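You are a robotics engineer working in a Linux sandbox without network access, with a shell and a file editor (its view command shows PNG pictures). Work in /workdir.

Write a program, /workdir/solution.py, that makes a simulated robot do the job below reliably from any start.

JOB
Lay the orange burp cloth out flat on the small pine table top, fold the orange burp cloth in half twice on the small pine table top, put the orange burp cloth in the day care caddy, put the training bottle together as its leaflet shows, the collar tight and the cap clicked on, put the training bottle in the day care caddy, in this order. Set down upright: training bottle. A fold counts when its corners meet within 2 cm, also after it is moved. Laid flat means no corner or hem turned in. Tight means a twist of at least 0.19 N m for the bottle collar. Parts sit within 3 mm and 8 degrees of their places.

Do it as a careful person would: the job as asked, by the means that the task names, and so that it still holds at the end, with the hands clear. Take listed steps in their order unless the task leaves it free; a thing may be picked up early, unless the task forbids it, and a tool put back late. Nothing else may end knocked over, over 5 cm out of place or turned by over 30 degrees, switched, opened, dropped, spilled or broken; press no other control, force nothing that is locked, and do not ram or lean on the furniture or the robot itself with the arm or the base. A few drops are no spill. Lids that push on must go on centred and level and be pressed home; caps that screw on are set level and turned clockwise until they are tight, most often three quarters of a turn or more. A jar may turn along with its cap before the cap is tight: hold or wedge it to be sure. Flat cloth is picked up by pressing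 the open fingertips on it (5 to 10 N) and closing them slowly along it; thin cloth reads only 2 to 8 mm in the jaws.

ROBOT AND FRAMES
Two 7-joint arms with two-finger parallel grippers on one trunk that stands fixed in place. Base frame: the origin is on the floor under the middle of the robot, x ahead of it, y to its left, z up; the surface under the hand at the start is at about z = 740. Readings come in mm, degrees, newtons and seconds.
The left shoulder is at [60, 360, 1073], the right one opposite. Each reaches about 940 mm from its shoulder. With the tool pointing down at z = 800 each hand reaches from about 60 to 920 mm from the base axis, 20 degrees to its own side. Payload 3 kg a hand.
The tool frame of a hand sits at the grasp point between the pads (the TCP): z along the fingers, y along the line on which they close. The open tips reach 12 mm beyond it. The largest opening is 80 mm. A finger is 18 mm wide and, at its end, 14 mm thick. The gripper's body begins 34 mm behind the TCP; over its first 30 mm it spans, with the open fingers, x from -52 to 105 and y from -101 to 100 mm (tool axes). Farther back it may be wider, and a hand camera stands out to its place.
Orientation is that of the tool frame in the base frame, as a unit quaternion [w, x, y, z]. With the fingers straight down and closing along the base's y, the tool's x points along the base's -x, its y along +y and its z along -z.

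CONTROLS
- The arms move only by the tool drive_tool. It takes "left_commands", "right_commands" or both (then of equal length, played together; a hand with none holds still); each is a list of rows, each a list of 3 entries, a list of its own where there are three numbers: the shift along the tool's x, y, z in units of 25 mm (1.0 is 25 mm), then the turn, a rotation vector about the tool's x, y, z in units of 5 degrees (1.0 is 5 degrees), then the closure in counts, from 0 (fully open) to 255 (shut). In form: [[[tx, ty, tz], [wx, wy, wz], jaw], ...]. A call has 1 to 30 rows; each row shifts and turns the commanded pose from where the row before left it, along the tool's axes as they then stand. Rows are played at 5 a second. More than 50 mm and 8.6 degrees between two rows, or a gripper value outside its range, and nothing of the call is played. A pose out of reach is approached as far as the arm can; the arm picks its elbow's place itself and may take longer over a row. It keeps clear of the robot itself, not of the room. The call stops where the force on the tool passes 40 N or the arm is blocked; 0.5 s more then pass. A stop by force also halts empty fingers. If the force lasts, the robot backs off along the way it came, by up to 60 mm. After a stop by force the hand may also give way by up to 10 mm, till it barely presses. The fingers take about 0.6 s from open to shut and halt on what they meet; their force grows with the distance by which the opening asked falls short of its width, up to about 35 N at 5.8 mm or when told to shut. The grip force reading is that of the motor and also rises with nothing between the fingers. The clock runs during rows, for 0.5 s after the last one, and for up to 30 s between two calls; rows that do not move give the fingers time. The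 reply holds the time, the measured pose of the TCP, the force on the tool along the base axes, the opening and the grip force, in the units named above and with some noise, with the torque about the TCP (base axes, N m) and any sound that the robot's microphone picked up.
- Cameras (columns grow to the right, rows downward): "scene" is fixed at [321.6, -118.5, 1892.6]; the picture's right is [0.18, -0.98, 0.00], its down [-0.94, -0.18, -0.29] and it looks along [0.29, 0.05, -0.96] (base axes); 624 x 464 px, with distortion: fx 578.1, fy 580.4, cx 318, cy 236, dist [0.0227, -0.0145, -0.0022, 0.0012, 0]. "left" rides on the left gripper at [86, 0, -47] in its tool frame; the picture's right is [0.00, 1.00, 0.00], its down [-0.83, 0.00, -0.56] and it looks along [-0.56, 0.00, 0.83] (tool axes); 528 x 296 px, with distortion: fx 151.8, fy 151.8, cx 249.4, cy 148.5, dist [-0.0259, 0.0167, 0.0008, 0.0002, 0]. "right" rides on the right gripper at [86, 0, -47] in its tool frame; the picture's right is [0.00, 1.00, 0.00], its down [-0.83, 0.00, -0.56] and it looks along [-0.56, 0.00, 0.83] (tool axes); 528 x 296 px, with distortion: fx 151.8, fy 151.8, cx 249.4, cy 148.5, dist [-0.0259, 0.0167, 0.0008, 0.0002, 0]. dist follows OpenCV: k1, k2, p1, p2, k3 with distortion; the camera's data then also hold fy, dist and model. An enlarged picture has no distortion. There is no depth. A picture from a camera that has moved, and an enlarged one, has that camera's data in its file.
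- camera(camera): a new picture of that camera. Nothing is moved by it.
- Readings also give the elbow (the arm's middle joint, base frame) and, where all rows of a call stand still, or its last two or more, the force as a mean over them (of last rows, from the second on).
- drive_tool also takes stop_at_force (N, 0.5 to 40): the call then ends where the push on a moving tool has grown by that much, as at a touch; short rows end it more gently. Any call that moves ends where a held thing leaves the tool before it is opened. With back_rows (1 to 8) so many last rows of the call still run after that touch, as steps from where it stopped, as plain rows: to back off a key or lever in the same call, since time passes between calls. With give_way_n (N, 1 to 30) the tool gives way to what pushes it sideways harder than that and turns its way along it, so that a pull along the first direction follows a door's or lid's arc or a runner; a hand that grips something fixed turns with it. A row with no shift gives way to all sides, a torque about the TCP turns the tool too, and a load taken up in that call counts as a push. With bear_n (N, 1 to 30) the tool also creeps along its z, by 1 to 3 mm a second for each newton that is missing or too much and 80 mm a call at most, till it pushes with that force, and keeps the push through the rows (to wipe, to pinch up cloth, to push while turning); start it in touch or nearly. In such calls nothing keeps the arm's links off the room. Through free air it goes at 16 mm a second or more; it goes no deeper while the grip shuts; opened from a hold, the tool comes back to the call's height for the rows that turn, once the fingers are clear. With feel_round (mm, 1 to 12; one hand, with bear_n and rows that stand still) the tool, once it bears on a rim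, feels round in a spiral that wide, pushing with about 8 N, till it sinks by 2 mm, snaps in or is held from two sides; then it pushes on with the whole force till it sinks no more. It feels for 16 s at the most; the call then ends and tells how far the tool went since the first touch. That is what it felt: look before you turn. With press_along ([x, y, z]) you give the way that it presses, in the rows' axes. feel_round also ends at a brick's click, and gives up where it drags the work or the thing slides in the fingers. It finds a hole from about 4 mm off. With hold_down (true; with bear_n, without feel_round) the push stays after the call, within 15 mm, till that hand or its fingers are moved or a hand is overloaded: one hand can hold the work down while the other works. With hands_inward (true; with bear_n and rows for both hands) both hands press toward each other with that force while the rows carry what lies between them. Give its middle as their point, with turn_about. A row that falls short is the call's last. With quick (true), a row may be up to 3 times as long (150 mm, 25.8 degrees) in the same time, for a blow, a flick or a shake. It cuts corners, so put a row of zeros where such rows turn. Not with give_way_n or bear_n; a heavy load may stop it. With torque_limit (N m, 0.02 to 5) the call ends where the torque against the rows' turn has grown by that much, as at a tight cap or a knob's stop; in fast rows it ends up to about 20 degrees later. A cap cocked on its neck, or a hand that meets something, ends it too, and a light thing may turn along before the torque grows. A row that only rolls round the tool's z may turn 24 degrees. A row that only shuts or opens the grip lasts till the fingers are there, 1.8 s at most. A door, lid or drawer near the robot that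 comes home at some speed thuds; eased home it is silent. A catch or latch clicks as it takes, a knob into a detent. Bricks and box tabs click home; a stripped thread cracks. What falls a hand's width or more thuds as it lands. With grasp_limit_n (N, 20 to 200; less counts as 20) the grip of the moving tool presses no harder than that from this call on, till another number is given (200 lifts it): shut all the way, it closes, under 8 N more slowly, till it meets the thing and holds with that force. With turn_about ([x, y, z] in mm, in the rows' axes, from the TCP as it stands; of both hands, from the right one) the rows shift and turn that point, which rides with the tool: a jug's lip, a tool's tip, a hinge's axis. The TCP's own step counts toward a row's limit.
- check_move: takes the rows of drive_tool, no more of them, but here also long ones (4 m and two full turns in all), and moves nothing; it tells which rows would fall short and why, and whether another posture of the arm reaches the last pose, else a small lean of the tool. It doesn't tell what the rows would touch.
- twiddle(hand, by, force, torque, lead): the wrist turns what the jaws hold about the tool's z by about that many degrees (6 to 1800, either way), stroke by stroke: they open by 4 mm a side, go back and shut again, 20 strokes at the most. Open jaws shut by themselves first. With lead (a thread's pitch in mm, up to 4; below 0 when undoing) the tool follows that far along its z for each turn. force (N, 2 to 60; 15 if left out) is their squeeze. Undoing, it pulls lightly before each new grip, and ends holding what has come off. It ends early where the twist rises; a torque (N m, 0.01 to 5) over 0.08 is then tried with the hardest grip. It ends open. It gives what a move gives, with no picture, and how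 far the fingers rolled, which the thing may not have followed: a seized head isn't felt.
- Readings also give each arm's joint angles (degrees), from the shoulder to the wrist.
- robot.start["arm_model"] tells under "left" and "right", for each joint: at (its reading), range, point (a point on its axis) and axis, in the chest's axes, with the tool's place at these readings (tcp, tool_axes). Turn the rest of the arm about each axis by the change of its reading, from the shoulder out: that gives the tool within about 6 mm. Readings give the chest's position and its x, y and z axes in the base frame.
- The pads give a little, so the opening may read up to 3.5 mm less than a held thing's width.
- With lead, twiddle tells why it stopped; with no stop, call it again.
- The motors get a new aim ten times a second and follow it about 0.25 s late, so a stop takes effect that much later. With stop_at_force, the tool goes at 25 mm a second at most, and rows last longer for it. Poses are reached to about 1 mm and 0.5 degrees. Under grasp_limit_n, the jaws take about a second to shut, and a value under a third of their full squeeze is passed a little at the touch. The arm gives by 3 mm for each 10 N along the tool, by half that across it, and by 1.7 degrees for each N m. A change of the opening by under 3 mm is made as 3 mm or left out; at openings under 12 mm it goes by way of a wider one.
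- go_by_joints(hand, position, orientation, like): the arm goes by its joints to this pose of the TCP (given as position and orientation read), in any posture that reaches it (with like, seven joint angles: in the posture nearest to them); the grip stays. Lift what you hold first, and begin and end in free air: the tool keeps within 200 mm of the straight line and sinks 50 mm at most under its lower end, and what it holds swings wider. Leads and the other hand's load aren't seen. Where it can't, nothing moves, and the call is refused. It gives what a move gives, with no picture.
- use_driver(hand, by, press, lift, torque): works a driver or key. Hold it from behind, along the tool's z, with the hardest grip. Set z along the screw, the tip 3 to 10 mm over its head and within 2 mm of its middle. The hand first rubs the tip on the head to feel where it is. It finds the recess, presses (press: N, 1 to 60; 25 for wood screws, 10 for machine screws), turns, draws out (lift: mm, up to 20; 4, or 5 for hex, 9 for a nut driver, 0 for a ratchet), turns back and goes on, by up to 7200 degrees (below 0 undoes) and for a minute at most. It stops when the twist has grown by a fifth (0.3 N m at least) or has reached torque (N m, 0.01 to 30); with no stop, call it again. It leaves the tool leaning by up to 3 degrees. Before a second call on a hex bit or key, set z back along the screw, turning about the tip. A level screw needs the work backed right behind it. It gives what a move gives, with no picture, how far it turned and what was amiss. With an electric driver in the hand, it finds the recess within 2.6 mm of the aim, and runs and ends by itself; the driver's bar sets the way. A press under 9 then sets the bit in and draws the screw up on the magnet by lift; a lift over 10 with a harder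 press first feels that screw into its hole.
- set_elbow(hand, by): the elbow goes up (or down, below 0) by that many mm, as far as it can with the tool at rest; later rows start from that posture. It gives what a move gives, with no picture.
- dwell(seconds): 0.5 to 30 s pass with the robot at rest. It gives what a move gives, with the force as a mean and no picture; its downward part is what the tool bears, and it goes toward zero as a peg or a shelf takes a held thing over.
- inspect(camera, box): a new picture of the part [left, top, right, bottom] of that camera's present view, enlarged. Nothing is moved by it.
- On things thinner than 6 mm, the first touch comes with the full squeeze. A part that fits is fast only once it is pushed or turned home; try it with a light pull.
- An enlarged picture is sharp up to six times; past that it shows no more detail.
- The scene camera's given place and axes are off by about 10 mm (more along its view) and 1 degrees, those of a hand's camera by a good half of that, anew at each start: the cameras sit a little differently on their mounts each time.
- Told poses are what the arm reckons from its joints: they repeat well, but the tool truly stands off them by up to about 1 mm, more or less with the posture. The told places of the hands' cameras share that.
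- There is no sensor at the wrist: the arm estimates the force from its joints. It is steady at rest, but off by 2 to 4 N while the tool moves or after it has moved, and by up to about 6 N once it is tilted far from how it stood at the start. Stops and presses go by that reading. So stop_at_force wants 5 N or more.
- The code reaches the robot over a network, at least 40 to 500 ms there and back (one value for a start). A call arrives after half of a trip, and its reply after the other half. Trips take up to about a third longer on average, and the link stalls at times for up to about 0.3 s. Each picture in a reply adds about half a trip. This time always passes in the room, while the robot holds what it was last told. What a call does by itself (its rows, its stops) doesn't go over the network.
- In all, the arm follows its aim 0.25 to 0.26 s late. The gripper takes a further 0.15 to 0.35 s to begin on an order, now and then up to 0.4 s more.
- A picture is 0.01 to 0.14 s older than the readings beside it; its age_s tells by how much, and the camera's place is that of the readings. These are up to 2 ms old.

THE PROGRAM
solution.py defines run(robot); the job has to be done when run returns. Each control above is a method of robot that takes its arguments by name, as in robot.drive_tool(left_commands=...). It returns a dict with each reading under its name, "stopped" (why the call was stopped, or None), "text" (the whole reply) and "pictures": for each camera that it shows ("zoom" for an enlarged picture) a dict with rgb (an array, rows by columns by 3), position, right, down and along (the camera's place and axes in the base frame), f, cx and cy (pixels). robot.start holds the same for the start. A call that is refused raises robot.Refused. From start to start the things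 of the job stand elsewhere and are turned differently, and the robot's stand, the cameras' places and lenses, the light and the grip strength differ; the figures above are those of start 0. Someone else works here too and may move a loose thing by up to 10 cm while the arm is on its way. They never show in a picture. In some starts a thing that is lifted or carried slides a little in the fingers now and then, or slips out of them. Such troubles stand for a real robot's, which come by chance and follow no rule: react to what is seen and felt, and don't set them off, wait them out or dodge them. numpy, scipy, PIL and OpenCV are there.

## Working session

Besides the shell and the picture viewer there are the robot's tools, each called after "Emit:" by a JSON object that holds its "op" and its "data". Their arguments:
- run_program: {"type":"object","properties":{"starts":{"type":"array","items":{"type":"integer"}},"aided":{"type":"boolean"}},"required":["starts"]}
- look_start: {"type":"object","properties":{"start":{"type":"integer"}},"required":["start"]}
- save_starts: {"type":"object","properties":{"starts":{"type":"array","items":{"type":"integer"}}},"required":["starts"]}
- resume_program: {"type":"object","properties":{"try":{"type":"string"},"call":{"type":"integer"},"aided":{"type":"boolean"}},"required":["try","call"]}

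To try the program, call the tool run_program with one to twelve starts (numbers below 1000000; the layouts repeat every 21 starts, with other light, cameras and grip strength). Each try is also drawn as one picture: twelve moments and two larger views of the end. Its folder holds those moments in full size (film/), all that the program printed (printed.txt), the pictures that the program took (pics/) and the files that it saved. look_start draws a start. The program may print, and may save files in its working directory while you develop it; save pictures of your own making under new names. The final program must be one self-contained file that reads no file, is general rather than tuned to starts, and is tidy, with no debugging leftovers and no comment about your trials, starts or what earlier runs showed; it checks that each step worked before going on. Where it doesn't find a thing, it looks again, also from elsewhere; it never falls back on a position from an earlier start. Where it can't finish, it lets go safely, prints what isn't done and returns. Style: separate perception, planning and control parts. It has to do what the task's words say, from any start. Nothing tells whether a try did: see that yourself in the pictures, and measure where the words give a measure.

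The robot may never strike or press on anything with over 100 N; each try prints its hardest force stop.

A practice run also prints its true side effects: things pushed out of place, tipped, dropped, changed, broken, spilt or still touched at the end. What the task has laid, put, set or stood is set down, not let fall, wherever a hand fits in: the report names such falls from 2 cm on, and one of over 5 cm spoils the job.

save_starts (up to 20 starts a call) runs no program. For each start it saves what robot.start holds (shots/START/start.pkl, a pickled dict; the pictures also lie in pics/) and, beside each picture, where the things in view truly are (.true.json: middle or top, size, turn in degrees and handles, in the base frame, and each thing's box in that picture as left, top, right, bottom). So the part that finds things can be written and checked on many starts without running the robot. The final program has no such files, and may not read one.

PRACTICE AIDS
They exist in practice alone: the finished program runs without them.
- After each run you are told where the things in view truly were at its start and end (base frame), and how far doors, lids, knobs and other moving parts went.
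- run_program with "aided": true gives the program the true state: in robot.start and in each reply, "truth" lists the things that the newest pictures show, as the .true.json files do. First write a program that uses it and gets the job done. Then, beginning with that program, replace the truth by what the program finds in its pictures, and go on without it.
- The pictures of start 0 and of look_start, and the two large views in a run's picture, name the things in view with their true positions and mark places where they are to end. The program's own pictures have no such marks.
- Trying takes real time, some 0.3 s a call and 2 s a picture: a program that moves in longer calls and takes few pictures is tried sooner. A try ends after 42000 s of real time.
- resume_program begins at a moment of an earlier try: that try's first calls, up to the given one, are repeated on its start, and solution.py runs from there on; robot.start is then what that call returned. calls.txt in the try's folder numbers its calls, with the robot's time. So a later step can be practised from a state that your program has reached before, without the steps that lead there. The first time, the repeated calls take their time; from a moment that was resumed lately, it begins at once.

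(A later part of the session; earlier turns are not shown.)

```bash
cd /workdir; sed -n '/KEEP nipple/,$p' runs/168_start296/steps.log | cut -c1-190 | grep -v "find_handles\|is_beside" | head -60; m=$(grep "bring_over_bottle collar" runs/168_start296/steps.log | head -1 | cut -d' ' -f1); awk -v m=$m '$1+0>=m-8 && $1+0<=m+12' runs/168_start296/calls.log | cut -c1-125
```

```text
414 KEEP nipple 414
417 find_upright ((collar 740.00)) [613.9 209.9] [654.9 250.9] -> ([634.6 229.4] 0.79) (err [ 0.6 -0.6] tz 740.00 tilt 0)
417 hover_over left collar (0) -> [634.6 229.4 762.  -77.8   0.   -0. ]
421 take left collar (0) -> [634.6 229.4 762.  -77.8   0.   -0. ]
421 plan_low_carry left [634.5 229.3 775.9 -77.7   0.   -0.2] [603.9  -0.1 925.   71.5   0.    0. ] collar -> ([539.9 125.2 775.9  -3.1   0.   -0.1])
426 find_upright ((name band 744.00) (handle ring 818.00)) [583.9 -20.1] [624.9  20.9] -> ([604.1   0.2] 0.44) (err [ 0.1 -0.8] tz 745.00 tilt 0)
426 find_upright ((collar 902.50)) [579.4 -24.2] [628.4  24.8] 2.00 -> ([602.6  -1.9] 0.40) (err [-1.4 -1.9] tz 899.00 tilt 0)
426 offset_in_hand collar -> 1.90
426 bring_over_bottle collar 71.50 -> [604.1   0.2 925.   71.5   0.    0. ]
480 lower_onto_bottle collar [604.1   0.2 925.   71.5   0.    0. ] -> False
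488 leave left collar -> None
488 set_down collar [634.6 229.4] 0.00 171.77 -> None
488 put_aside collar [634.6 229.4] 171.77 -> None
488 put_on_seat collar -> False
492 find_upright ((name band 744.00) (handle ring 818.00)) [584.1 -19.8] [625.1  21.2] -> ([579.1 -24.8] 0.00) (err [ -54.9 -253.8] tz 745.00 tilt 0)
498 find_upright ((name band 744.00) (handle ring 818.00)) [ 449.7 -247.6] [1109.7  447.4] -> ([633.4 228.4] 0.10) (err [-0.6 -0.6] tz 745.00 tilt 0)
504 find_upright ((name band 744.00) (handle ring 818.00)) [ 449.7 -247.6] [1109.7  447.4] -> ([633.9 227.9] 0.32) (err [-0.1 -1.1] tz 745.00 tilt 0)
508 find_upright ((name band 744.00) (handle ring 818.00)) [613.9 207.9] [654.9 248.9] -> ([634.7 228.4] 0.30) (err [ 0.7 -0.6] tz 745.00 tilt 0)
508 look_from_above -78.47 ->
508 find_upright ((nipple 840.00)) [622.7 216.4] [647.7 241.4] -> ([637.9 214.9] 0.23) (err [  2.9 -15.1] tz 841.00 tilt 0)
508 sits_right nipple -> False
508 plan_parking collar -> [734.7 310. ]
511 find_upright ((name band 744.00) (handle ring 818.00)) [614.7 208.4] [655.7 249.4] -> ([634.4 228.4] 0.30) (err [ 0.4 -0.6] tz 745.00 tilt 0)
511 look_from_above -86.00 ->
512 reach_around_bottle 844.50 -> [634.5 228.9 844.7 -85.7   0.1   0.1]
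517 leave left bottle -> None
519 find_upright ((name band 744.00) (handle ring 818.00)) [495. 130.] [536. 171.] -> ([514.5 149.5] 0.31) (err [-0.5 -0.5] tz 745.00 tilt 0)
519 look_from_above -85.70 ->
519 make_room collar -> None
522 find_upright ((collar 740.00)) [615.  209.3] [656.  250.3] -> ([610.  204.3] 0.00) (err [95.  53.3] tz 830.00 tilt 0)
530 find_patch -> ([501.7 144.4] 0.50)
540 find_upright (. . .) ((collar 740.00)) [441.7  84.4] [562.7 205.4] -> ([549.9 193.4] 0.09) (err [34.9 42.4] tz 830.00 tilt 0)
540 find_lie (. . .) collar ((collar 740.00)) [501.7 144.4] -> (Lie[526.1 130.5 770.7] t110 b95 0.07) (mid [525.1 141.7 766.6] true {'centre': [515.0, 151.0, 842.0], 'tilt': 0})
540 find_upright (. . .) ((collar 740.00)) [441.7  84.4] [562.7 205.4] -> ([549.9 193.4] 0.09) (err [34.9 42.4] tz 830.00 tilt 0)
540 find_patch -> ([449.7 116.4] 0.33)
549 find_upright (. . .) ((collar 740.00)) [389.7  56.4] [510.7 177.4] -> ([493.4 156.7] 0.09) (err [-21.6   5.7] tz 830.00 tilt 0)
549 find_lie (. . .) collar ((collar 740.00)) [449.7 116.4] -> (Lie[502.9 157.4 766.2] t90 b15 0.10) (mid [514.5 160.5 766.2] true {'centre': [515.0, 151.0, 842.0], 'tilt': 0})
549 find_upright (. . .) ((collar 740.00)) [389.7  56.4] [510.7 177.4] -> ([493.4 156.7] 0.09) (err [-21.6   5.7] tz 830.00 tilt 0)
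555 find_patch -> ([545.7 408.4] 0.18)
565 find_upright (. . .) ((collar 740.00)) [485.7 348.4] [606.7 469.4] -> ([549.2 409.4] 0.08) (err [ 34.2 258.4] tz 830.00 tilt 0)
565 find_lie (. . .) collar ((collar 740.00)) [545.7 408.4] -> (Lie[542.1 420.4 766.2] t90 b270 -0.59) (mid [542.1 408.4 766.2] true {'centre': [515.0, 151.0, 842.0], 'tilt': 0})
565 find_upright (. . .) ((collar 740.00)) [485.7 348.4] [606.7 469.4] -> ([549.2 409.4] 0.08) (err [ 34.2 258.4] tz 830.00 tilt 0)
565 find_patch -> ([497.7  92.4] 0.03)
571 find_patch -> ([ 449.7 -247.6] 0.00)
583 find_patch -> ([449.7 188.4] 0.31)
593 find_upright (. . .) ((collar 740.00)) [389.7 128.4] [510.7 249.4] -> ([492.9 144.2] 0.11) (err [-22.1  -6.8] tz 830.00 tilt 0)
593 find_lie (. . .) collar ((collar 740.00)) [449.7 188.4] -> (Lie[501.6 133.5 766.2] t90 b0 0.03) (mid [513.6 133.5 766.2] true {'centre': [515.0, 151.0, 842.0], 'tilt': 0})
593 find_upright (. . .) ((collar 740.00)) [389.7 128.4] [510.7 249.4] -> ([492.9 144.2] 0.11) (err [-22.1  -6.8] tz 830.00 tilt 0)
593 find_patch -> ([505.7 204.4] 0.17)
602 find_upright (. . .) ((collar 740.00)) [445.7 144.4] [566.7 265.4] -> ([522.7 156.4] 0.05) (err [7.7 5.4] tz 830.00 tilt 0)
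602 find_lie (. . .) collar ((collar 740.00)) [505.7 204.4] -> (Lie[547.2 141.7 779.6] t95 b190 0.05) (mid [535.4 139.6 778.5] true {'centre': [515.0, 151.0, 842.0], 'tilt': 0})
602 find_upright (. . .) ((collar 740.00)) [445.7 144.4] [566.7 265.4] -> ([522.7 156.4] 0.05) (err [7.7 5.4] tz 830.00 tilt 0)
602 ! find_again collar the collar was not found on the table
602 ! hover_over left collar (0 7 -7 14 -14 20 -20 27 34 41) the collar was not found on the table
602 ! take left collar the collar was not found on the table
602 ! shift collar the collar was not found on the table
602 ! restore_under collar the collar was not found on the table
602 ! fit collar the collar was not found on the table
602 ! assemble the collar was not found on the table
602 > let_go
418 732.2 drive_tool  l[4] [634.8, 229.6, 780.2] F[1.8, 0.6, 0.9] Tz0.1 w71.6 g0.1 E[297, 288, 1285] ["left joints allow a tu
419 733.8 drive_tool {'stop_at_force': 9.0} l[4] [634.9, 230.2, 761.9] F[1.3, 1.1, 1.5] Tz0.16 w71.6 g0.1 E[305, 283, 1274] [
420 736.2 drive_tool {'grasp_limit_n': 20} l[3] [634.8, 230.1, 762.0] F[1.6, 0.9, 1.6] Tz0.16 w52.6 g18.6 E[305, 283, 1274] [
421 737.6 drive_tool  l[3] [634.5, 229.3, 775.9] F[1.6, 2.0, 0.0] Tz-0.06 w52.6 g19.4 E[297, 284, 1283] ["left joints allow a
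422 740.7 drive_tool  l[11] [539.4, 125.5, 776.7] F[2.6, -0.5, 0.7] Tz0.14 w52.6 g19.0 E[233, 207, 1303] ["left joints allow 
423 743.7 drive_tool  l[11] [539.3, 125.7, 925.1] F[2.0, 2.3, -0.2] Tz0.09 w52.4 g18.7 E[168, 276, 1370] ["left joints allow 
424 746.7 drive_tool  l[11] [604.4, 0.3, 925.0] F[1.3, 2.4, 1.0] Tz0.08 w52.4 g17.8 E[201, 177, 1304] ["left joints allow a t
425 747.6 drive_tool  l[1] [603.4, -0.2, 924.5] F[3.0, 1.8, 0.8] Tz0.09 w52.4 g17.7 E[200, 178, 1305] ["left joints allow a t
426 None inspect {'camera': 'left', 'box': [48, 72, 392, 265]} 
427 749.6 drive_tool  l[3] [605.0, 1.1, 905.2] F[1.4, 0.1, 0.3] Tz0.09 w52.4 g17.8 E[207, 173, 1297] ["left joints allow a tu
428 750.6 drive_tool  l[1] [604.0, -0.0, 905.6] F[2.0, 0.7, 0.0] Tz0.05 w52.4 g18.2 E[206, 173, 1297] ["left joints allow a t
429 753.8 drive_tool {'stop_at_force': 7.0} l[12] [604.5, 0.3, 857.0] F[3.7, 0.7, 0.5] Tz0.15 w52.4 g18.1 E[216, 156, 1275] [
430 755.5 drive_tool {'stop_at_force': 6.0} l[4] [604.8, 0.2, 855.8] F[3.2, 0.1, 1.0] Tz0.14 w52.4 g18.6 E[216, 156, 1275] ["
431 756.5 drive_tool  l[1] [604.1, -0.1, 859.9] F[2.6, 1.8, -2.0] Tz-0.03 w52.4 g18.4 E[215, 156, 1277] ["left joints allow a
432 757.6 drive_tool  l[1] [605.8, -0.3, 860.0] F[1.2, 0.0, -1.0] Tz0.02 w52.4 g18.8 E[216, 158, 1276] ["left joints allow a 
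433 758.6 drive_tool {'stop_at_force': 7.0} l[1] [605.5, 0.0, 858.7] F[1.1, 0.8, -0.6] Tz0.05 w52.4 g17.9 E[216, 156, 1275] [
434 760.7 drive_tool {'stop_at_force': 6.0} l[5] [605.9, 0.0, 855.8] F[1.1, 1.4, 0.2] Tz0.11 w52.4 g17.9 E[218, 157, 1273] ["
435 761.7 drive_tool  l[1] [605.8, -0.1, 860.1] F[1.2, 2.3, -2.0] Tz-0.02 w52.4 g18.5 E[217, 158, 1275] ["left joints allow a
436 762.7 drive_tool  l[1] [603.1, 0.1, 861.0] F[2.8, 2.0, -0.7] Tz0.02 w52.4 g18.8 E[215, 158, 1278] ["left joints allow a t
437 763.6 drive_tool {'stop_at_force': 7.0} l[1] [603.0, 0.1, 857.4] F[2.2, 2.0, 0.6] Tz0.14 w52.4 g18.2 E[216, 158, 1276] ["
438 765.3 drive_tool {'stop_at_force': 6.0} l[4] [602.9, 0.3, 855.7] F[1.5, 3.0, 6.0] Tz0.14 w52.4 g18.4 E[217, 158, 1275] ["
```

```bash
cd /workdir; sed -n '/KEEP collar/,$p' runs/168_start304/steps.log | cut -c1-190 | grep -v "find_handles\|is_beside" | head -60; grep -n "cap" runs/168_start304/steps.log | head -3 | cut -c1-200; grep leaflet runs/168_start304/steps.log
```

```text
490 KEEP collar 490
494 find_upright ((cap 740.00)) [782.2 169.1] [823.2 210.1] -> ([801.2 189.1] 0.64) (err [ 1.2 -0.9] tz 740.00 tilt 0)
494 hover_over left cap (0) -> [801.2 189.1 768.  -88.    0.   -0. ]
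502 find_upright ((cap 740.00)) [781.2 169.1] [822.2 210.1] -> ([776.2 176.1] 0.00) (err [-118.8   17.1] tz 740.00 tilt 0)
510 find_patch -> ([897.9 159.6] 0.78)
525 find_upright (. . .) ((cap 740.00)) [837.9  99.6] [958.9 220.6] -> ([896.7 157.6] 0.71) (err [ 1.7 -1.4] tz 740.00 tilt 0)
525 find_again cap -> None
529 find_upright ((cap 740.00)) [876.7 137.6] [917.7 178.6] -> ([907.9 141.6] 0.05) (err [ 12.9 -17.4] tz 740.00 tilt 0)
537 find_patch -> ([905.9 159.6] 0.91)
550 find_upright (. . .) ((cap 740.00)) [845.9  99.6] [966.9 220.6] -> ([896.9 157.6] 0.72) (err [ 1.9 -1.4] tz 740.00 tilt 0)
550 find_again cap -> None
554 find_upright ((cap 740.00)) [876.9 137.6] [917.9 178.6] -> ([907.4 140.6] 0.05) (err [ 12.4 -18.4] tz 740.00 tilt 0)
562 find_patch -> ([905.9 159.6] 0.91)
575 find_upright (. . .) ((cap 740.00)) [845.9  99.6] [966.9 220.6] -> ([896.9 157.4] 0.73) (err [ 1.9 -1.6] tz 740.00 tilt 0)
575 find_again cap -> None
575 ! make_room cap the cap cannot be reached
575 ! hover_over left cap (0 7 -7 14 -14 20 -20 27 34 41) the cap cannot be reached
575 ! take left cap the cap cannot be reached
575 ! shift cap the cap cannot be reached
575 ! hover_over left cap (0) the cap cannot be reached
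575 ! take left cap (0) the cap cannot be reached
575 ! put_on_seat cap the cap cannot be reached
575 ! fit cap the cap cannot be reached
575 ! assemble the cap cannot be reached
575 > let_go
581 let_go -> None
11:31 find_upright ((cap 740.00)) [ 251.2 -300.4] [911.2 394.6] -> ([802.2 189.1] 0.63) (err [ 2.2 -0.9] tz 740.00 tilt 0)
207:494 find_upright ((cap 740.00)) [782.2 169.1] [823.2 210.1] -> ([801.2 189.1] 0.64) (err [ 1.2 -0.9] tz 740.00 tilt 0)
208:494 hover_over left cap (0) -> [801.2 189.1 768.  -88.    0.   -0. ]
16 find_leaflet Box[611.2 -82.9][720. 935.]0.0 -> Box[827.  -96.5][192. 420.]2.6
```

```bash
cd /workdir; awk '$1+0>=491 && $1+0<=532' runs/168_start304/calls.log | sed -E 's/\["(left|right) joints allow[^]]*\]"//' | cut -c1-170; grep -n "leaflet" runs/168_start304/steps.log | head; ls runs/168_start304/pics | grep png | tail -22 | tr '\n' ' '; cat dev/pic_at.py | head -20
```

```text
491 820.6 drive_tool  l[6] [592.3, 188.9, 947.8] F[-0.4, -0.8, 1.6] Tz0.17 w66.0 g0.0 E[207, 356, 1364] ]
492 822.7 drive_tool  l[6] [802.2, 189.7, 946.0] F[-0.9, -0.6, 1.1] Tz0.12 w66.0 g0.0 E[353, 343, 1216] ]
493 823.8 drive_tool  l[2] [802.8, 188.9, 868.5] F[-2.5, 1.2, 1.0] Tz0.19 w66.0 g0.1 E[365, 343, 1189] ]
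494 None inspect {'camera': 'left', 'box': [132, 66, 353, 190]} 
495 825.5 drive_tool  l[3] [800.3, 189.2, 799.8] F[-0.8, -0.4, 1.5] Tz0.12 w66.0 g0.1 E[374, 340, 1154] ]
496 827.6 drive_tool {'stop_at_force': 9.0} l[7] [800.4, 188.5, 767.6] F[-0.3, 0.0, 2.2] Tz0.13 w66.0 g0.0 E[380, 337, 1134] ]
497 832.3 drive_tool {'grasp_limit_n': 20} l[3] [800.4, 188.4, 767.7] F[-0.3, 0.1, 2.1] Tz0.14 w0.0 g23.3 E[380, 337, 1134] ]
498 833.9 drive_tool  l[1] [800.6, 188.9, 767.6] F[-0.4, 0.6, 2.0] Tz0.01 w65.8 g0.1 E[380, 337, 1134] ]
499 835.0 drive_tool  l[2] [800.8, 189.0, 777.9] F[0.3, 1.2, 1.8] Tz0.12 w65.8 g0.1 E[379, 338, 1141] ]
500 836.3 drive_tool  l[3] [799.8, 189.2, 867.0] F[0.0, -1.1, -0.2] Tz0.23 w65.8 g0.0 E[364, 342, 1192] ]
501 837.3 drive_tool  l[1] [801.3, 188.7, 867.8] F[0.8, -1.1, 1.4] Tz0.18 w65.8 g0.2 E[365, 341, 1189] ]
502 None inspect {'camera': 'left', 'box': [134, 67, 354, 191]} 
503 839.1 drive_tool  l[3] [801.4, 189.5, 950.3] F[0.0, -1.1, 1.0] Tz0.11 w65.8 g0.0 E[352, 343, 1217] ]
504 842.4 drive_tool  l[12] [399.5, 378.6, 948.1] F[1.0, -1.0, 0.5] Tz0.06 w65.8 g0.1 E[2, 288, 1387] ]
505 844.0 drive_tool  l[4] [400.2, 380.0, 1090.5] F[-0.3, -1.0, 1.5] Tz0.1 w65.8 g0.0 E[-60, 263, 1361] ]
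506 845.8 go_by_joints {'hand': 'left'} l[0] [400.1, 380.3, 1090.7] F[0.2, 0.5, 0.7] Tz0.17 w65.8 g0.1 E[-72, 375, 1371] 
507 847.2 drive_tool  l[1] [400.1, 380.2, 1068.3] F[-0.4, 0.4, 1.4] Tz0.18 w79.8 g0.1 E[-68, 375, 1373] ]
508 850.1 drive_tool  l[11] [742.0, 133.8, 1068.2] F[-1.7, 0.2, 1.2] Tz0.07 w79.8 g0.0 E[306, 267, 1266] ]
509 851.1 drive_tool  l[1] [742.9, 135.8, 1067.8] F[-0.6, -0.4, 1.0] Tz0.06 w79.8 g0.1 E[306, 268, 1268] ]
510 None inspect {'camera': 'left', 'box': [104, 0, 461, 200]} 
511 852.4 drive_tool  l[1] [742.3, 136.5, 1043.5] F[-2.3, 0.6, 2.3] Tz0.11 w79.8 g0.1 E[305, 270, 1268] ]
512 853.3 drive_tool  l[1] [762.6, 120.3, 1043.5] F[-1.1, -0.2, 2.5] Tz0.19 w79.8 g0.0 E[323, 264, 1242] ]
513 854.4 drive_tool  l[2] [761.4, 120.3, 1001.8] F[-0.9, -0.8, 0.2] Tz0.15 w79.8 g0.0 E[326, 265, 1237] ]
514 None inspect {'camera': 'left', 'box': [254, 70, 391, 147]} 
515 855.7 drive_tool  l[1] [762.0, 120.5, 1016.3] F[-0.7, 1.2, 1.4] Tz0.14 w79.8 g0.1 E[325, 264, 1238] ]
516 857.7 drive_tool  l[5] [590.4, 120.4, 1016.9] F[-0.9, 0.6, 1.2] Tz0.31 w79.8 g0.1 E[198, 300, 1362] ]
517 858.6 drive_tool  l[1] [592.1, 98.1, 1018.0] F[-1.5, 0.1, 0.3] Tz0.08 w79.8 g0.1 E[211, 286, 1352] ]
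518 860.1 drive_tool  l[4] [747.8, 96.1, 1015.9] F[-1.6, 0.8, 1.0] Tz0.18 w79.8 g0.1 E[323, 247, 1229] ]
519 861.1 drive_tool  l[1] [749.1, 96.5, 996.4] F[-1.6, 0.9, 1.3] Tz0.07 w79.8 g0.0 E[323, 248, 1229] ]
520 None inspect {'camera': 'left', 'box': [257, 69, 396, 146]} 
521 863.1 drive_tool  l[4] [591.7, 96.6, 997.0] F[-1.4, -0.9, 1.3] Tz0.24 w79.8 g0.0 E[217, 284, 1349] ]
522 864.4 drive_tool  l[3] [591.3, 193.9, 996.3] F[-1.0, 1.0, 1.5] Tz0.09 w79.8 g0.0 E[187, 317, 1370] ]
523 866.2 drive_tool  l[5] [789.2, 195.1, 996.2] F[-1.7, 0.1, 1.6] Tz0.12 w79.8 g0.0 E[335, 285, 1230] ]
524 867.1 drive_tool  l[1] [788.4, 194.9, 998.4] F[-2.3, -1.0, 1.0] Tz0.09 w79.8 g0.1 E[335, 285, 1233] ]
525 None inspect {'camera': 'left', 'box': [242, 120, 361, 187]} 
526 869.0 drive_tool  l[1] [788.8, 194.9, 1030.0] F[-1.6, 0.7, 0.5] Tz0.01 w68.5 g0.1 E[332, 285, 1235] ]
527 874.2 drive_tool  l[22] [896.9, 158.4, 1030.0] F[1.4, -2.1, 0.9] Tz0.06 w65.5 g0.0 E[353, 374, 1214] ]
528 875.7 drive_tool  l[4] [896.1, 157.1, 874.0] F[1.4, -0.5, 1.9] Tz0.15 w65.5 g0.1 E[380, 367, 1138] ]
529 None inspect {'camera': 'left', 'box': [104, 125, 384, 282]} 
530 877.6 drive_tool  l[4] [896.0, 156.6, 1009.9] F[1.9, -0.4, -1.4] Tz0.04 w65.5 g0.2 E[358, 376, 1206] ]
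531 882.4 drive_tool  l[20] [400.3, 380.7, 1009.8] F[-1.2, 0.2, 0.7] Tz0.05 w65.5 g0.1 E[-26, 230, 1359] ]
532 883.7 drive_tool  l[3] [400.0, 380.2, 1090.4] F[-1.1, -0.9, 1.3] Tz0.12 w65.5 g0.1 E[-50, 219, 1346] ]
2:16 find_leaflet Box[611.2 -82.9][720. 935.]0.0 -> Box[827.  -96.5][192. 420.]2.6
488_zoom.png 497_zoom.png 511_zoom.png 526_zoom.png 540_zoom.png 543_zoom.png 547_zoom.png 556_zoom.png 564_zoom.png 568_zoom.png 574_zoom.png 579_zoom.png 583_zoom.png 592_zoom.png 596_zoom.png 600_zoom.png 605_zoom.png 609_zoom.png 618_zoom.png 622_zoom.png 626_zoom.png 631_zoom.png """pic_at.py RUN out cols scale n1 n2 ...: montage of the pictures taken at these call numbers (or 'C:from,to' = the cloth looks)"""
import sys,glob,re,os
sys.path.insert(0,'/workdir/dev'); from mont import mont
d='/workdir/runs/'+sys.argv[1]; calls=[l.split() for l in open(d+'/calls.log') if not l.startswith('#')]
ns=[int(c[0]) for c in calls if c[2] in('camera','inspect')]
files=sorted(f for f in glob.glob(d+'/pics/*.png') if not os.path.basename(f).startswith('000'))
assert len(ns)==len(files),(len(ns),len(files))
M=dict(zip(ns,files)); want=[]
for a in sys.argv[5:]:
    if a.startswith('C:'):
        lo,hi=map(int,a[2:].split(',')); want+=[int(l.split()[0]) for l in open(d+'/steps.log') if 'find_cloth' in l and lo<=int(l.split()[0])<=hi]
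    else: want.append(int(a))
mont([M[n] for n in want],'/workdir/view/'+sys.argv[2],int(sys.argv[3]),float(sys.argv[4])); print(want)
```

```bash
cd /workdir; cat src/80_bottle.py src/90_run.py
```

```text
# ======================================================================================
# The job: the bottle
# ======================================================================================

RELEASE_Z = {BAND: 782.5, RING: 817.5, VENT: 828.0, NIPPLE: 842.0, COLLAR: 830.0, CAP: 848.0}
FEELING_Z = {BAND: 815.0, RING: 833.0, VENT: 852.0, NIPPLE: 864.0, COLLAR: 858.0, CAP: 872.0}
WIDTH_WITHOUT = {BAND: 61.5, RING: 48.0, VENT: 8.0, NIPPLE: 8.0, COLLAR: 39.0, CAP: 28.0}
NECK_Z, TIGHT_Z, HEADROOM = 844.5, 855.7, 26.0


class BottleWork:
    """Moves the bottle's parts with the left hand, puts them together, and packs the bottle with the right."""

    def __init__(self, station):
        self.station, self.arms, self.eyes, self.scene = station, station.arms, station.eyes, station.scene

    # ---------------------------------------------------------------- taking and leaving parts

    def handles_on(self, part):
        return self.scene.handles if self.scene.ring_z(part) else None

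    def hover_over(self, hand, part, pitches):
        """Brings the open hand over a part, looks again till the part is where it was thought; returns the grasp."""
        scene = self.scene
        for _ in range(5):
            place, handles = scene.places[part], scene.handles
            plan = plan_grasp(scene, hand, part, place, self.arms.pose(hand)[3], pitches, self.handles_on(part))
            grasp, room = plan or (None, 0.0)
            if pitches is not PITCHES and room < 5:
                self.shift(part, plan_bench if part is WHOLE else plan_parking)
                continue
            if room < 1:
                self.make_room(part)
                continue
            self.station.rest(OTHER[hand])
            self.station.travel(hand, shifted(grasp, dz=100), GRIPS[part].opening)
            if not self.station.sight(hand, part):
                self.find_again(part)
            elif np.linalg.norm(scene.places[part] - place) < 8 and abs(wrap(scene.handles - handles, 0, 180)) < 12:
                return pose(scene.places[part], grasp[2], grasp[3], grasp[4:])
        raise Trouble(f"the {part.name} could not be pinned down")

    def take(self, hand, part, pitches=PITCHES):
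        """Picks a part off the table; returns the pose in which it was gripped."""
        grip = GRIPS[part]
        for _ in range(3):
            grasp = self.hover_over(hand, part, pitches)
            above = max(TABLE_Z + part.height + TIP + 4 - grasp[2], 10.0)
            self.arms.move(hand, shifted(grasp, dz=above), step=25.0, tolerance=1.5)
            self.station.touch_down(hand, grasp[2], force=9.0, step=5.0)
            if self.arms.pose(hand)[2] < grasp[2] + 2.5:
                self.arms.set_opening([hand], 0.0, rows=3, grasp_limit_n=20)
                if abs(self.arms.opening(hand) - grip.width) < 4:
                    self.station.load[hand] = part
                    self.arms.move(hand, shifted(grasp, dz=CARRY_HEIGHT), step=7.0)
                    return grasp
            self.arms.set_opening([hand], grip.opening)
            self.station.lift([hand], 100)
        raise Trouble(f"the {part.name} could not be gripped")

    def offset_in_hand(self, view, part):
        """How far the held part seems to sit from its place between the fingers; raises Dropped if it is gone."""
        here, grip = self.arms.pose(LEFT), GRIPS[part]
        seen, score = find_upright([view], [(part, here[2] - grip.height)], here[:2] - 24, here[:2] + 25, WHOLE_PICTURE)
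        if self.arms.opening(LEFT) < 0.6 * grip.width:
            raise Dropped(f"the {part.name} slipped out of the hand")
        return np.linalg.norm(seen - here[:2]) if score > 0.1 else np.inf

    def set_down(self, part, place, pitch, handles):
        """Stands the held part on the table; handles is the bearing of the ring's handles less the hand's yaw."""
        plan = plan_grasp(self.scene, LEFT, part, place, self.arms.pose(LEFT)[3], [pitch])
        if plan is None:
            raise Trouble(f"there is no way to set the {part.name} down")
        self.station.travel(LEFT, at_height(plan[0], max(self.arms.pose(LEFT)[2], plan[0][2] + CARRY_HEIGHT)))
        self.station.touch_down(LEFT, plan[0][2] + 0.3, force=6.0, step=2.5)
        if part is RING:
            self.scene.handles = plan[0][3] + handles
        self.leave(LEFT, part)

    def leave(self, hand, part):
        """Opens a hand, notes the part as being there, and takes the hand up."""
        self.station.load[hand] = None
        self.scene.places[part] = self.arms.pose(hand)[:2]
        self.arms.set_opening([hand], GRIPS[part].opening)
        self.station.lift([hand], 105)

    def stand_up(self, part, lie):
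        """Takes a fallen part across its axis and lets it down on its foot; returns whether there was room for that."""
        arms, hand, opening = self.arms, hand_for(lie.foot), FALLEN_GRIPS[part].opening
        self.station.rest(OTHER[hand])
        for way in islice(plan_standing_up(self.scene, hand, part, lie), 8):
            self.station.travel(hand, way[0], opening)
            arms.straighten(hand)
            if arms.can_follow(hand, track_along(way, 60.0, 10.0)):
                break
        else:
            return False
        (_, approach, grip, *rolling, release, _), before = way, dict(arms.readings)
        arms.move(hand, approach, step=25.0)
        arms.try_move({hand: [grip]}, step=5.0, stop_at_force=9.0)
        if arms.is_at({hand: grip}, 4.0):
            arms.set_opening([hand], 0.0, rows=3, grasp_limit_n=20)
        if 0.8 * GRIPS[part].width < arms.opening(hand) < opening - 5:
            with suppress(Dropped):
                arms.try_move({hand: [*rolling, shifted(release, dz=12)]}, step=15.0, turn=6.0)
                self.station.touch_down(hand, release[2], force=6.0, step=2.5)
        arms.set_opening([hand], opening, rows=3)
        self.scene.places[part] = arms.pose(hand)[:2]
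        away = backed_off(arms.pose(hand), 70.0)
        arms.try_move({hand: [away, shifted(away, dz=50), pose(away, CROSSING_Z, away[3])]}, step=15.0)
        if arms.readings[hand + "_joint angles"][5] < 0:
            arms.take_posture(hand, before, before[hand + "_joint angles"])
        return True

    def bring_into_open(self, part, lie):
        """Takes a fallen part from above and leaves it, still lying, where there is room around it."""
        scene, station, hand = self.scene, self.station, hand_for(lie.foot)
        lengthways = lie.toward if part in (BOTTLE, WHOLE) else None
        plan = plan_grasp(scene, hand, part, scene.places[part], REST[hand][3], PITCHES, lengthways, ANY_GRIP)
        if plan is None or plan[1] < 1:
            raise Trouble(f"the fallen {part.name} cannot be reached")
        grasp, place = plan[0], plan_bench(scene, part)
        station.travel(hand, shifted(grasp, dz=100), FULL_OPENING)
        station.touch_down(hand, grasp[2], force=6.0, step=5.0)
        with suppress(Dropped):
            self.arms.set_opening([hand], 0.0, rows=3, grasp_limit_n=20)
            station.load[hand] = part
            station.lift([hand], CARRY_HEIGHT)
            station.travel(hand, pose(place, grasp[2] + CARRY_HEIGHT, middle_yaw(hand, place)))
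            station.touch_down(hand, grasp[2], force=6.0, step=2.5)
        self.leave(hand, part)

    def is_beside_bottle(self, part):
        return part in PARTS[1:] and np.linalg.norm(self.scene.places[part] - self.scene.places[BOTTLE]) < 120

    def make_room(self, part):
        """Slides the bottle by its neck away from a part that cannot be reached beside it."""
        if not self.is_beside_bottle(part):
            raise Trouble(f"the {part.name} cannot be reached")
        self.station.rest(RIGHT)
        neck = self.reach_around_bottle(NECK_Z)
        with suppress(Dropped):
            self.arms.set_opening([LEFT], 0.0, rows=3, grasp_limit_n=20)
            self.arms.try_move({LEFT: [pose(plan_room(self.scene, part), neck[2] + 1, neck[3])]}, step=6.0)
        self.leave(LEFT, BOTTLE)
        self.look_from_above(neck[3])

    def find_again(self, part):
        """Finds a part that is not where it was, and stands it up if it has fallen over."""
        for _ in range(7):
            self.station.rest(LEFT, RIGHT)
            lie = self.station.find_fallen(part)
            if lie is None:
                return
            if self.stand_up(part, lie):
                continue
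            if self.is_beside_bottle(part):
                self.make_room(part)
            else:
                self.bring_into_open(part, lie)
        raise Trouble(f"the {part.name} could not be stood up")

    def shift(self, part, choose_place):
        """Moves a part to the place that choose_place gives, and sees that it stands there."""
        for _ in range(5):
            try:
                grasp = self.take(LEFT, part)
                pitch = grasp[4:] @ heading(grasp[3])
                self.set_down(part, choose_place(self.scene, part), pitch, self.scene.handles - grasp[3])
                if self.station.sight(LEFT, part):
                    return
            except Dropped:
                self.leave(LEFT, part)
            self.find_again(part)
        raise Trouble(f"the {part.name} could not be moved")

    def clear_cloth_zone(self):
        for part in sorted(PARTS, key=lambda p: -p.height):
            if cloth_zone_gap(self.scene, part, self.scene.places[part]) < 0:
                self.shift(part, plan_parking)
        self.station.rest(LEFT)

    # ---------------------------------------------------------------- putting the bottle together

    @property
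    def bench_yaw(self):
        return middle_yaw(LEFT, self.scene.places[BOTTLE])

    def look_at_bottle(self):
        """Notes where the bottle stands under the hand; returns the view, or None if it is not there."""
        place = self.scene.places[BOTTLE]
        view = self.eyes.look(LEFT, place, 45.0, (TABLE_Z, self.arms.pose(LEFT)[2] + 10))
        return view if self.station.note_part([view], BOTTLE, place - 20, place + 21, 0.3) else None

    def bring_over_bottle(self, part, yaw):
        """Carries the held part over the bottle; returns the pose there, or None if either of them has moved."""
        z = self.scene.stack_top + HEADROOM + GRIPS[part].height
        for _ in range(3):
            place = self.scene.places[BOTTLE]
            self.station.travel(LEFT, pose(place, z, yaw))
            view = self.look_at_bottle()
            if view is None or self.offset_in_hand(view, part) > 2.5:
                return None
            if np.linalg.norm(self.scene.places[BOTTLE] - place) < 6:
                return pose(self.scene.places[BOTTLE], z, yaw)
        return None

    def lower_onto_bottle(self, part, over):
        """Lowers the held part to its seat, trying a little aside where it catches; returns whether it got there."""
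        z, start_z = RELEASE_Z[part] + GRIPS[part].height, over[2] - HEADROOM + 6
        for radius, angle in [(0.0, 0.0), *product((1.2, 2.2), (0, 180, 60, 240, 120, 300))]:
            start = pose(over[:2] + radius * heading(angle), start_z, over[3])
            self.arms.move(LEFT, start, step=8.0, tolerance=1.0)
            caught = part is RING and self.arms.follow({LEFT: plan_circling(start)}, stop_at_force=7.0)
            if not caught and not self.station.touch_down(LEFT, z + 6, force=7.0, step=4.0):
                self.station.touch_down(LEFT, z, force=6.0, step=1.5)
            if self.arms.pose(LEFT)[2] < z + 2.5:
                return True
            self.arms.try_move({LEFT: [shifted(self.arms.pose(LEFT), dz=5)]}, step=5.0)
            start_z = self.arms.pose(LEFT)[2]
        return False

    def look_from_above(self, yaw):
        """Looks at the bottle with the empty hand over it, and for it if it has been moved."""
        for _ in range(3):
            self.station.travel(LEFT, pose(self.scene.places[BOTTLE], self.scene.stack_top + 70, yaw))
            view = self.look_at_bottle()
            if view is not None:
                return view
            self.station.locate_parts([BOTTLE])
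        raise Trouble("the bottle was not found")

    def sits_right(self, part):
        """Whether a part that was let go sits on the bottle's axis at the height of its seat."""
        view = self.look_from_above(self.bench_yaw)
        axis = self.scene.places[BOTTLE]
        seen, score = find_upright([view], [(part, SEAT_Z[part])], axis - 12, axis + 13)
        return score > 0.2 and np.linalg.norm(seen - axis) < 3.0

    def put_aside(self, part, place, handles):
        self.station.lift_to(LEFT, self.scene.stack_top + HEADROOM + GRIPS[part].height)
        self.set_down(part, place, 0.0, handles)

    def reach_around_bottle(self, z, turn=0.0):
        """Lowers the open fingers on either side of the bottle, clear of its handles; returns the hand's pose."""
        yaw = self.scene.handles if RING in self.scene.fitted else self.bench_yaw + turn
        self.arms.asked_opening[LEFT] = FULL_OPENING
        self.look_from_above(wrap(yaw, self.bench_yaw, 180.0))
        self.station.touch_down(LEFT, z, force=6.0, step=5.0)
        return self.arms.pose(LEFT)

    def take_back(self, part, turn):
        """Feels for a part on the bottle and returns it to the table; tells whether there was anything to feel."""
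        middle = self.reach_around_bottle(FEELING_Z[part], turn)
        with suppress(Dropped):
            for aside in np.outer((0, 12, -12), heading(middle[3])):
                self.arms.set_opening([LEFT], FULL_OPENING)
                self.arms.try_move({LEFT: [shifted(middle, *aside)]}, step=5.0)
                self.arms.set_opening([LEFT], WIDTH_WITHOUT[part] - 1.5, rows=3, grasp_limit_n=20)
                if self.arms.opening(LEFT) > WIDTH_WITHOUT[part]:
                    self.arms.set_opening([LEFT], 0.0)
                    self.station.load[LEFT] = part
                    self.put_aside(part, plan_parking(self.scene, part), 0.0)
                    return True
        self.leave(LEFT, part)
        return False

    def recover(self, part):
        """Deals with a part that slipped on its way to the bottle; returns whether it has fallen into its seat."""
        self.leave(LEFT, part)
        for turn in (0.0, 50.0, -50.0):
            if np.linalg.norm(self.scene.places[part] - self.scene.places[BOTTLE]) > 40:
                break
            if part is BAND and self.sits_right(part):
                return True
            if not self.take_back(part, turn):
                break
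            self.look_from_above(self.bench_yaw)
        self.find_again(part)
        return False

    def put_on_seat(self, part):
        """Takes a part from the table and leaves it on the bottle, or else where it stood; returns whether it is on."""
        grip = GRIPS[part]
        grasp = self.take(LEFT, part, [0])
        handles = self.scene.handles - grasp[3]
        over = self.bring_over_bottle(part, self.bench_yaw + (150.0 if part is COLLAR else 0.0))
        if over is None or not self.lower_onto_bottle(part, over):
            self.put_aside(part, self.scene.places[part], handles)
            return False
        if part is COLLAR:
            self.arms.hold([LEFT], 3, bear_n=10)
            self.roll(300.0, 12.0, bear_n=10)
            self.arms.hold([LEFT], 2, bear_n=3)
        self.arms.set_opening([LEFT], grip.width + (7 if part is COLLAR else 16))
        self.station.load[LEFT] = None
        self.station.lift_to(LEFT, max(self.scene.stack_top, SEAT_Z[part] + part.height) + 30)
        return True

    def restore_under(self, part):
        """After a failed try with a part, puts back the loose part under it if that has come off the bottle."""
        scene, under = self.scene, PARTS[PARTS.index(part) - 1]
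        if under not in (VENT, NIPPLE):
            self.look_from_above(self.bench_yaw)
        elif not self.sits_right(under):
            scene.fitted, both_at = scene.fitted[:-1], scene.places[part]
            elsewhere = plan_parking(replace(scene, places={**scene.places, under: both_at}), part)
            self.shift(part, lambda *_: elsewhere)
            scene.places[under] = both_at
            self.find_again(under)
            self.restore_under(under)
            self.fit(under)

    def fit(self, part):
        """Puts a part on the bottle, makes it fast, and sees that it sits right."""
        for _ in range(5):
            try:
                if self.put_on_seat(part):
                    break
            except Dropped:
                if self.recover(part):
                    break
            self.restore_under(part)
        else:
            raise Trouble(f"the {part.name} could not be put on the bottle")
        del self.scene.places[part]
        self.scene.fitted += (part,)
        if part is COLLAR:
            self.screw_collar_tight()
        if part is CAP:
            self.press_cap_home()
        if not self.sits_right(part):
            raise Trouble(f"the {part.name} does not sit right on the bottle")

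    def roll(self, degrees, per_row, **options):
        """Turns the left hand clockwise, seen from above; returns why it stopped, or None."""
        rows = int(np.ceil(degrees / per_row))
        return self.arms.drive({LEFT: [((0, 0, 0), (0, 0, degrees / rows), 0.0)] * rows}, **options)

    def screw_collar_tight(self):
        """Twists the collar by its boss under a 30 N press till the bottle turns along, which takes about 0.35 N m."""
        yaw = self.bench_yaw + 75.0
        self.look_from_above(yaw)
        for _ in range(8):
            place, handles = self.scene.places[BOTTLE], self.scene.handles
            self.arms.asked_opening[LEFT] = 50.0
            self.arms.move(LEFT, pose(place, 884.0, yaw), step=20.0, tolerance=1.5)
            self.station.touch_down(LEFT, TIGHT_Z + 7, force=7.0, step=5.0)
            self.arms.hold([LEFT], 3, bear_n=6)
            self.arms.set_opening([LEFT], 0.0, rows=2, grasp_limit_n=200)
            self.arms.hold([LEFT], 5, bear_n=30)
            stopped = self.roll(140.0, 5.0, bear_n=30, torque_limit=1.0)
            pressed, z = self.arms.readings["left_force"][2] > 24 and not stopped, self.arms.pose(LEFT)[2]
            self.arms.hold([LEFT], 3, bear_n=4)
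            self.arms.set_opening([LEFT], 54.0)
            self.station.lift([LEFT], 40.0)
            self.look_from_above(yaw)
            if pressed and wrap(handles - self.scene.handles, 70.0, 180.0) > 25:
                if z > TIGHT_Z + 2.6:
                    raise Trouble("the collar has jammed on its thread")
                return
        raise Trouble("the collar did not come tight")

    def press_cap_home(self):
        """Presses on the cap with the shut fingertips till it clicks."""
        home = SEAT_Z[CAP] + CAP.height + TIP
        self.arms.set_opening([LEFT], 0.0)
        self.arms.move(LEFT, pose(self.scene.places[BOTTLE], home + 14, self.arms.pose(LEFT)[3]), step=8.0)
        for force in (8, 18, 30, 30):
            self.arms.hold([LEFT], 5, bear_n=force)
        clicked = self.arms.pose(LEFT)[2] < home + 2
        self.station.lift([LEFT], 50)
        if not clicked:
            raise Trouble("the cap did not click on")

    def assemble(self):
        self.station.rest(RIGHT)
        self.shift(BOTTLE, plan_bench)
        for part in PARTS[1:]:
            self.fit(part)
        self.scene.places[WHOLE] = self.scene.places.pop(BOTTLE)

    # ---------------------------------------------------------------- packing it

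    def carry_to_caddy(self, release):
        """Stands the bottle in the caddy, or beside it if it slides in the fingers or its place is not free."""
        arms, station = self.arms, self.station
        beside = shifted(release, dy=self.scene.caddy.high[1] + 90 - release[1], dz=TABLE_Z - CADDY_FLOOR_Z)
        over_rim = release[2] + CADDY_RIM_Z - CADDY_FLOOR_Z + HEADROOM
        self.take(RIGHT, WHOLE, [release[4]])
        width = arms.opening(RIGHT)
        station.travel(RIGHT, shifted(beside, dz=CARRY_HEIGHT))
        arms.move(RIGHT, at_height(beside, over_rim), step=14.0)
        arms.straighten(RIGHT, twist=8.0)
        for goal in (release, beside) if abs(arms.opening(RIGHT) - width) < 1.5 else (beside,):
            arms.try_move({RIGHT: [at_height(p, over_rim) for p in (arms.pose(RIGHT), goal)]}, step=14.0)
            if not station.touch_down(RIGHT, goal[2] + 8, force=6.0, step=5.0):
                station.touch_down(RIGHT, goal[2] - 4)
            if arms.pose(RIGHT)[2] < goal[2] + HEADROOM:
                return self.leave(RIGHT, WHOLE)
        raise Trouble("the bottle could not be set down")

    def pack(self):
        """Lifts the finished bottle by the foot of its cap and stands it in the caddy, before the cloth."""
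        for _ in range(5):
            self.station.rest(LEFT)
            self.station.locate_caddy()
            try:
                self.carry_to_caddy(plan_standing_in(self.scene.caddy, self.station.look_into_caddy()))
                if self.station.sight(RIGHT, WHOLE) and self.scene.caddy.distance(self.scene.places[WHOLE]) < -25:
                    return
            except Dropped:
                self.leave(RIGHT, WHOLE)
                self.find_again(WHOLE)
        raise Trouble("the bottle could not be stood in the caddy")


# ======================================================================================
# The job
# ======================================================================================

STEPS = ("lay the cloth out flat", "fold the cloth in half twice", "put the cloth in the caddy",
         "put the bottle together", "put the bottle in the caddy")


def do_job(station, done):
    """Does the steps in their order and adds each one to done once it has been seen to have worked."""
    station.survey()
    cloth, bottle = ClothWork(station), BottleWork(station)
    bottle.clear_cloth_zone()
    for step, action in zip(STEPS, (cloth.lay_flat, cloth.fold, cloth.pack, bottle.assemble, bottle.pack)):
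        action()
        done.append(step)
    station.rest(LEFT, RIGHT)


def run(robot):
    station, done = Station(robot), []
    try:
        do_job(station, done)
    except (Trouble, robot.Refused) as trouble:
        with suppress(robot.Refused):
            station.let_go()
        print(f"Stopped: {trouble}.")
    left = [step for step in STEPS if step not in done]
    print("Not done: " + "; ".join(left) + "." if left else "The job is done.")
```

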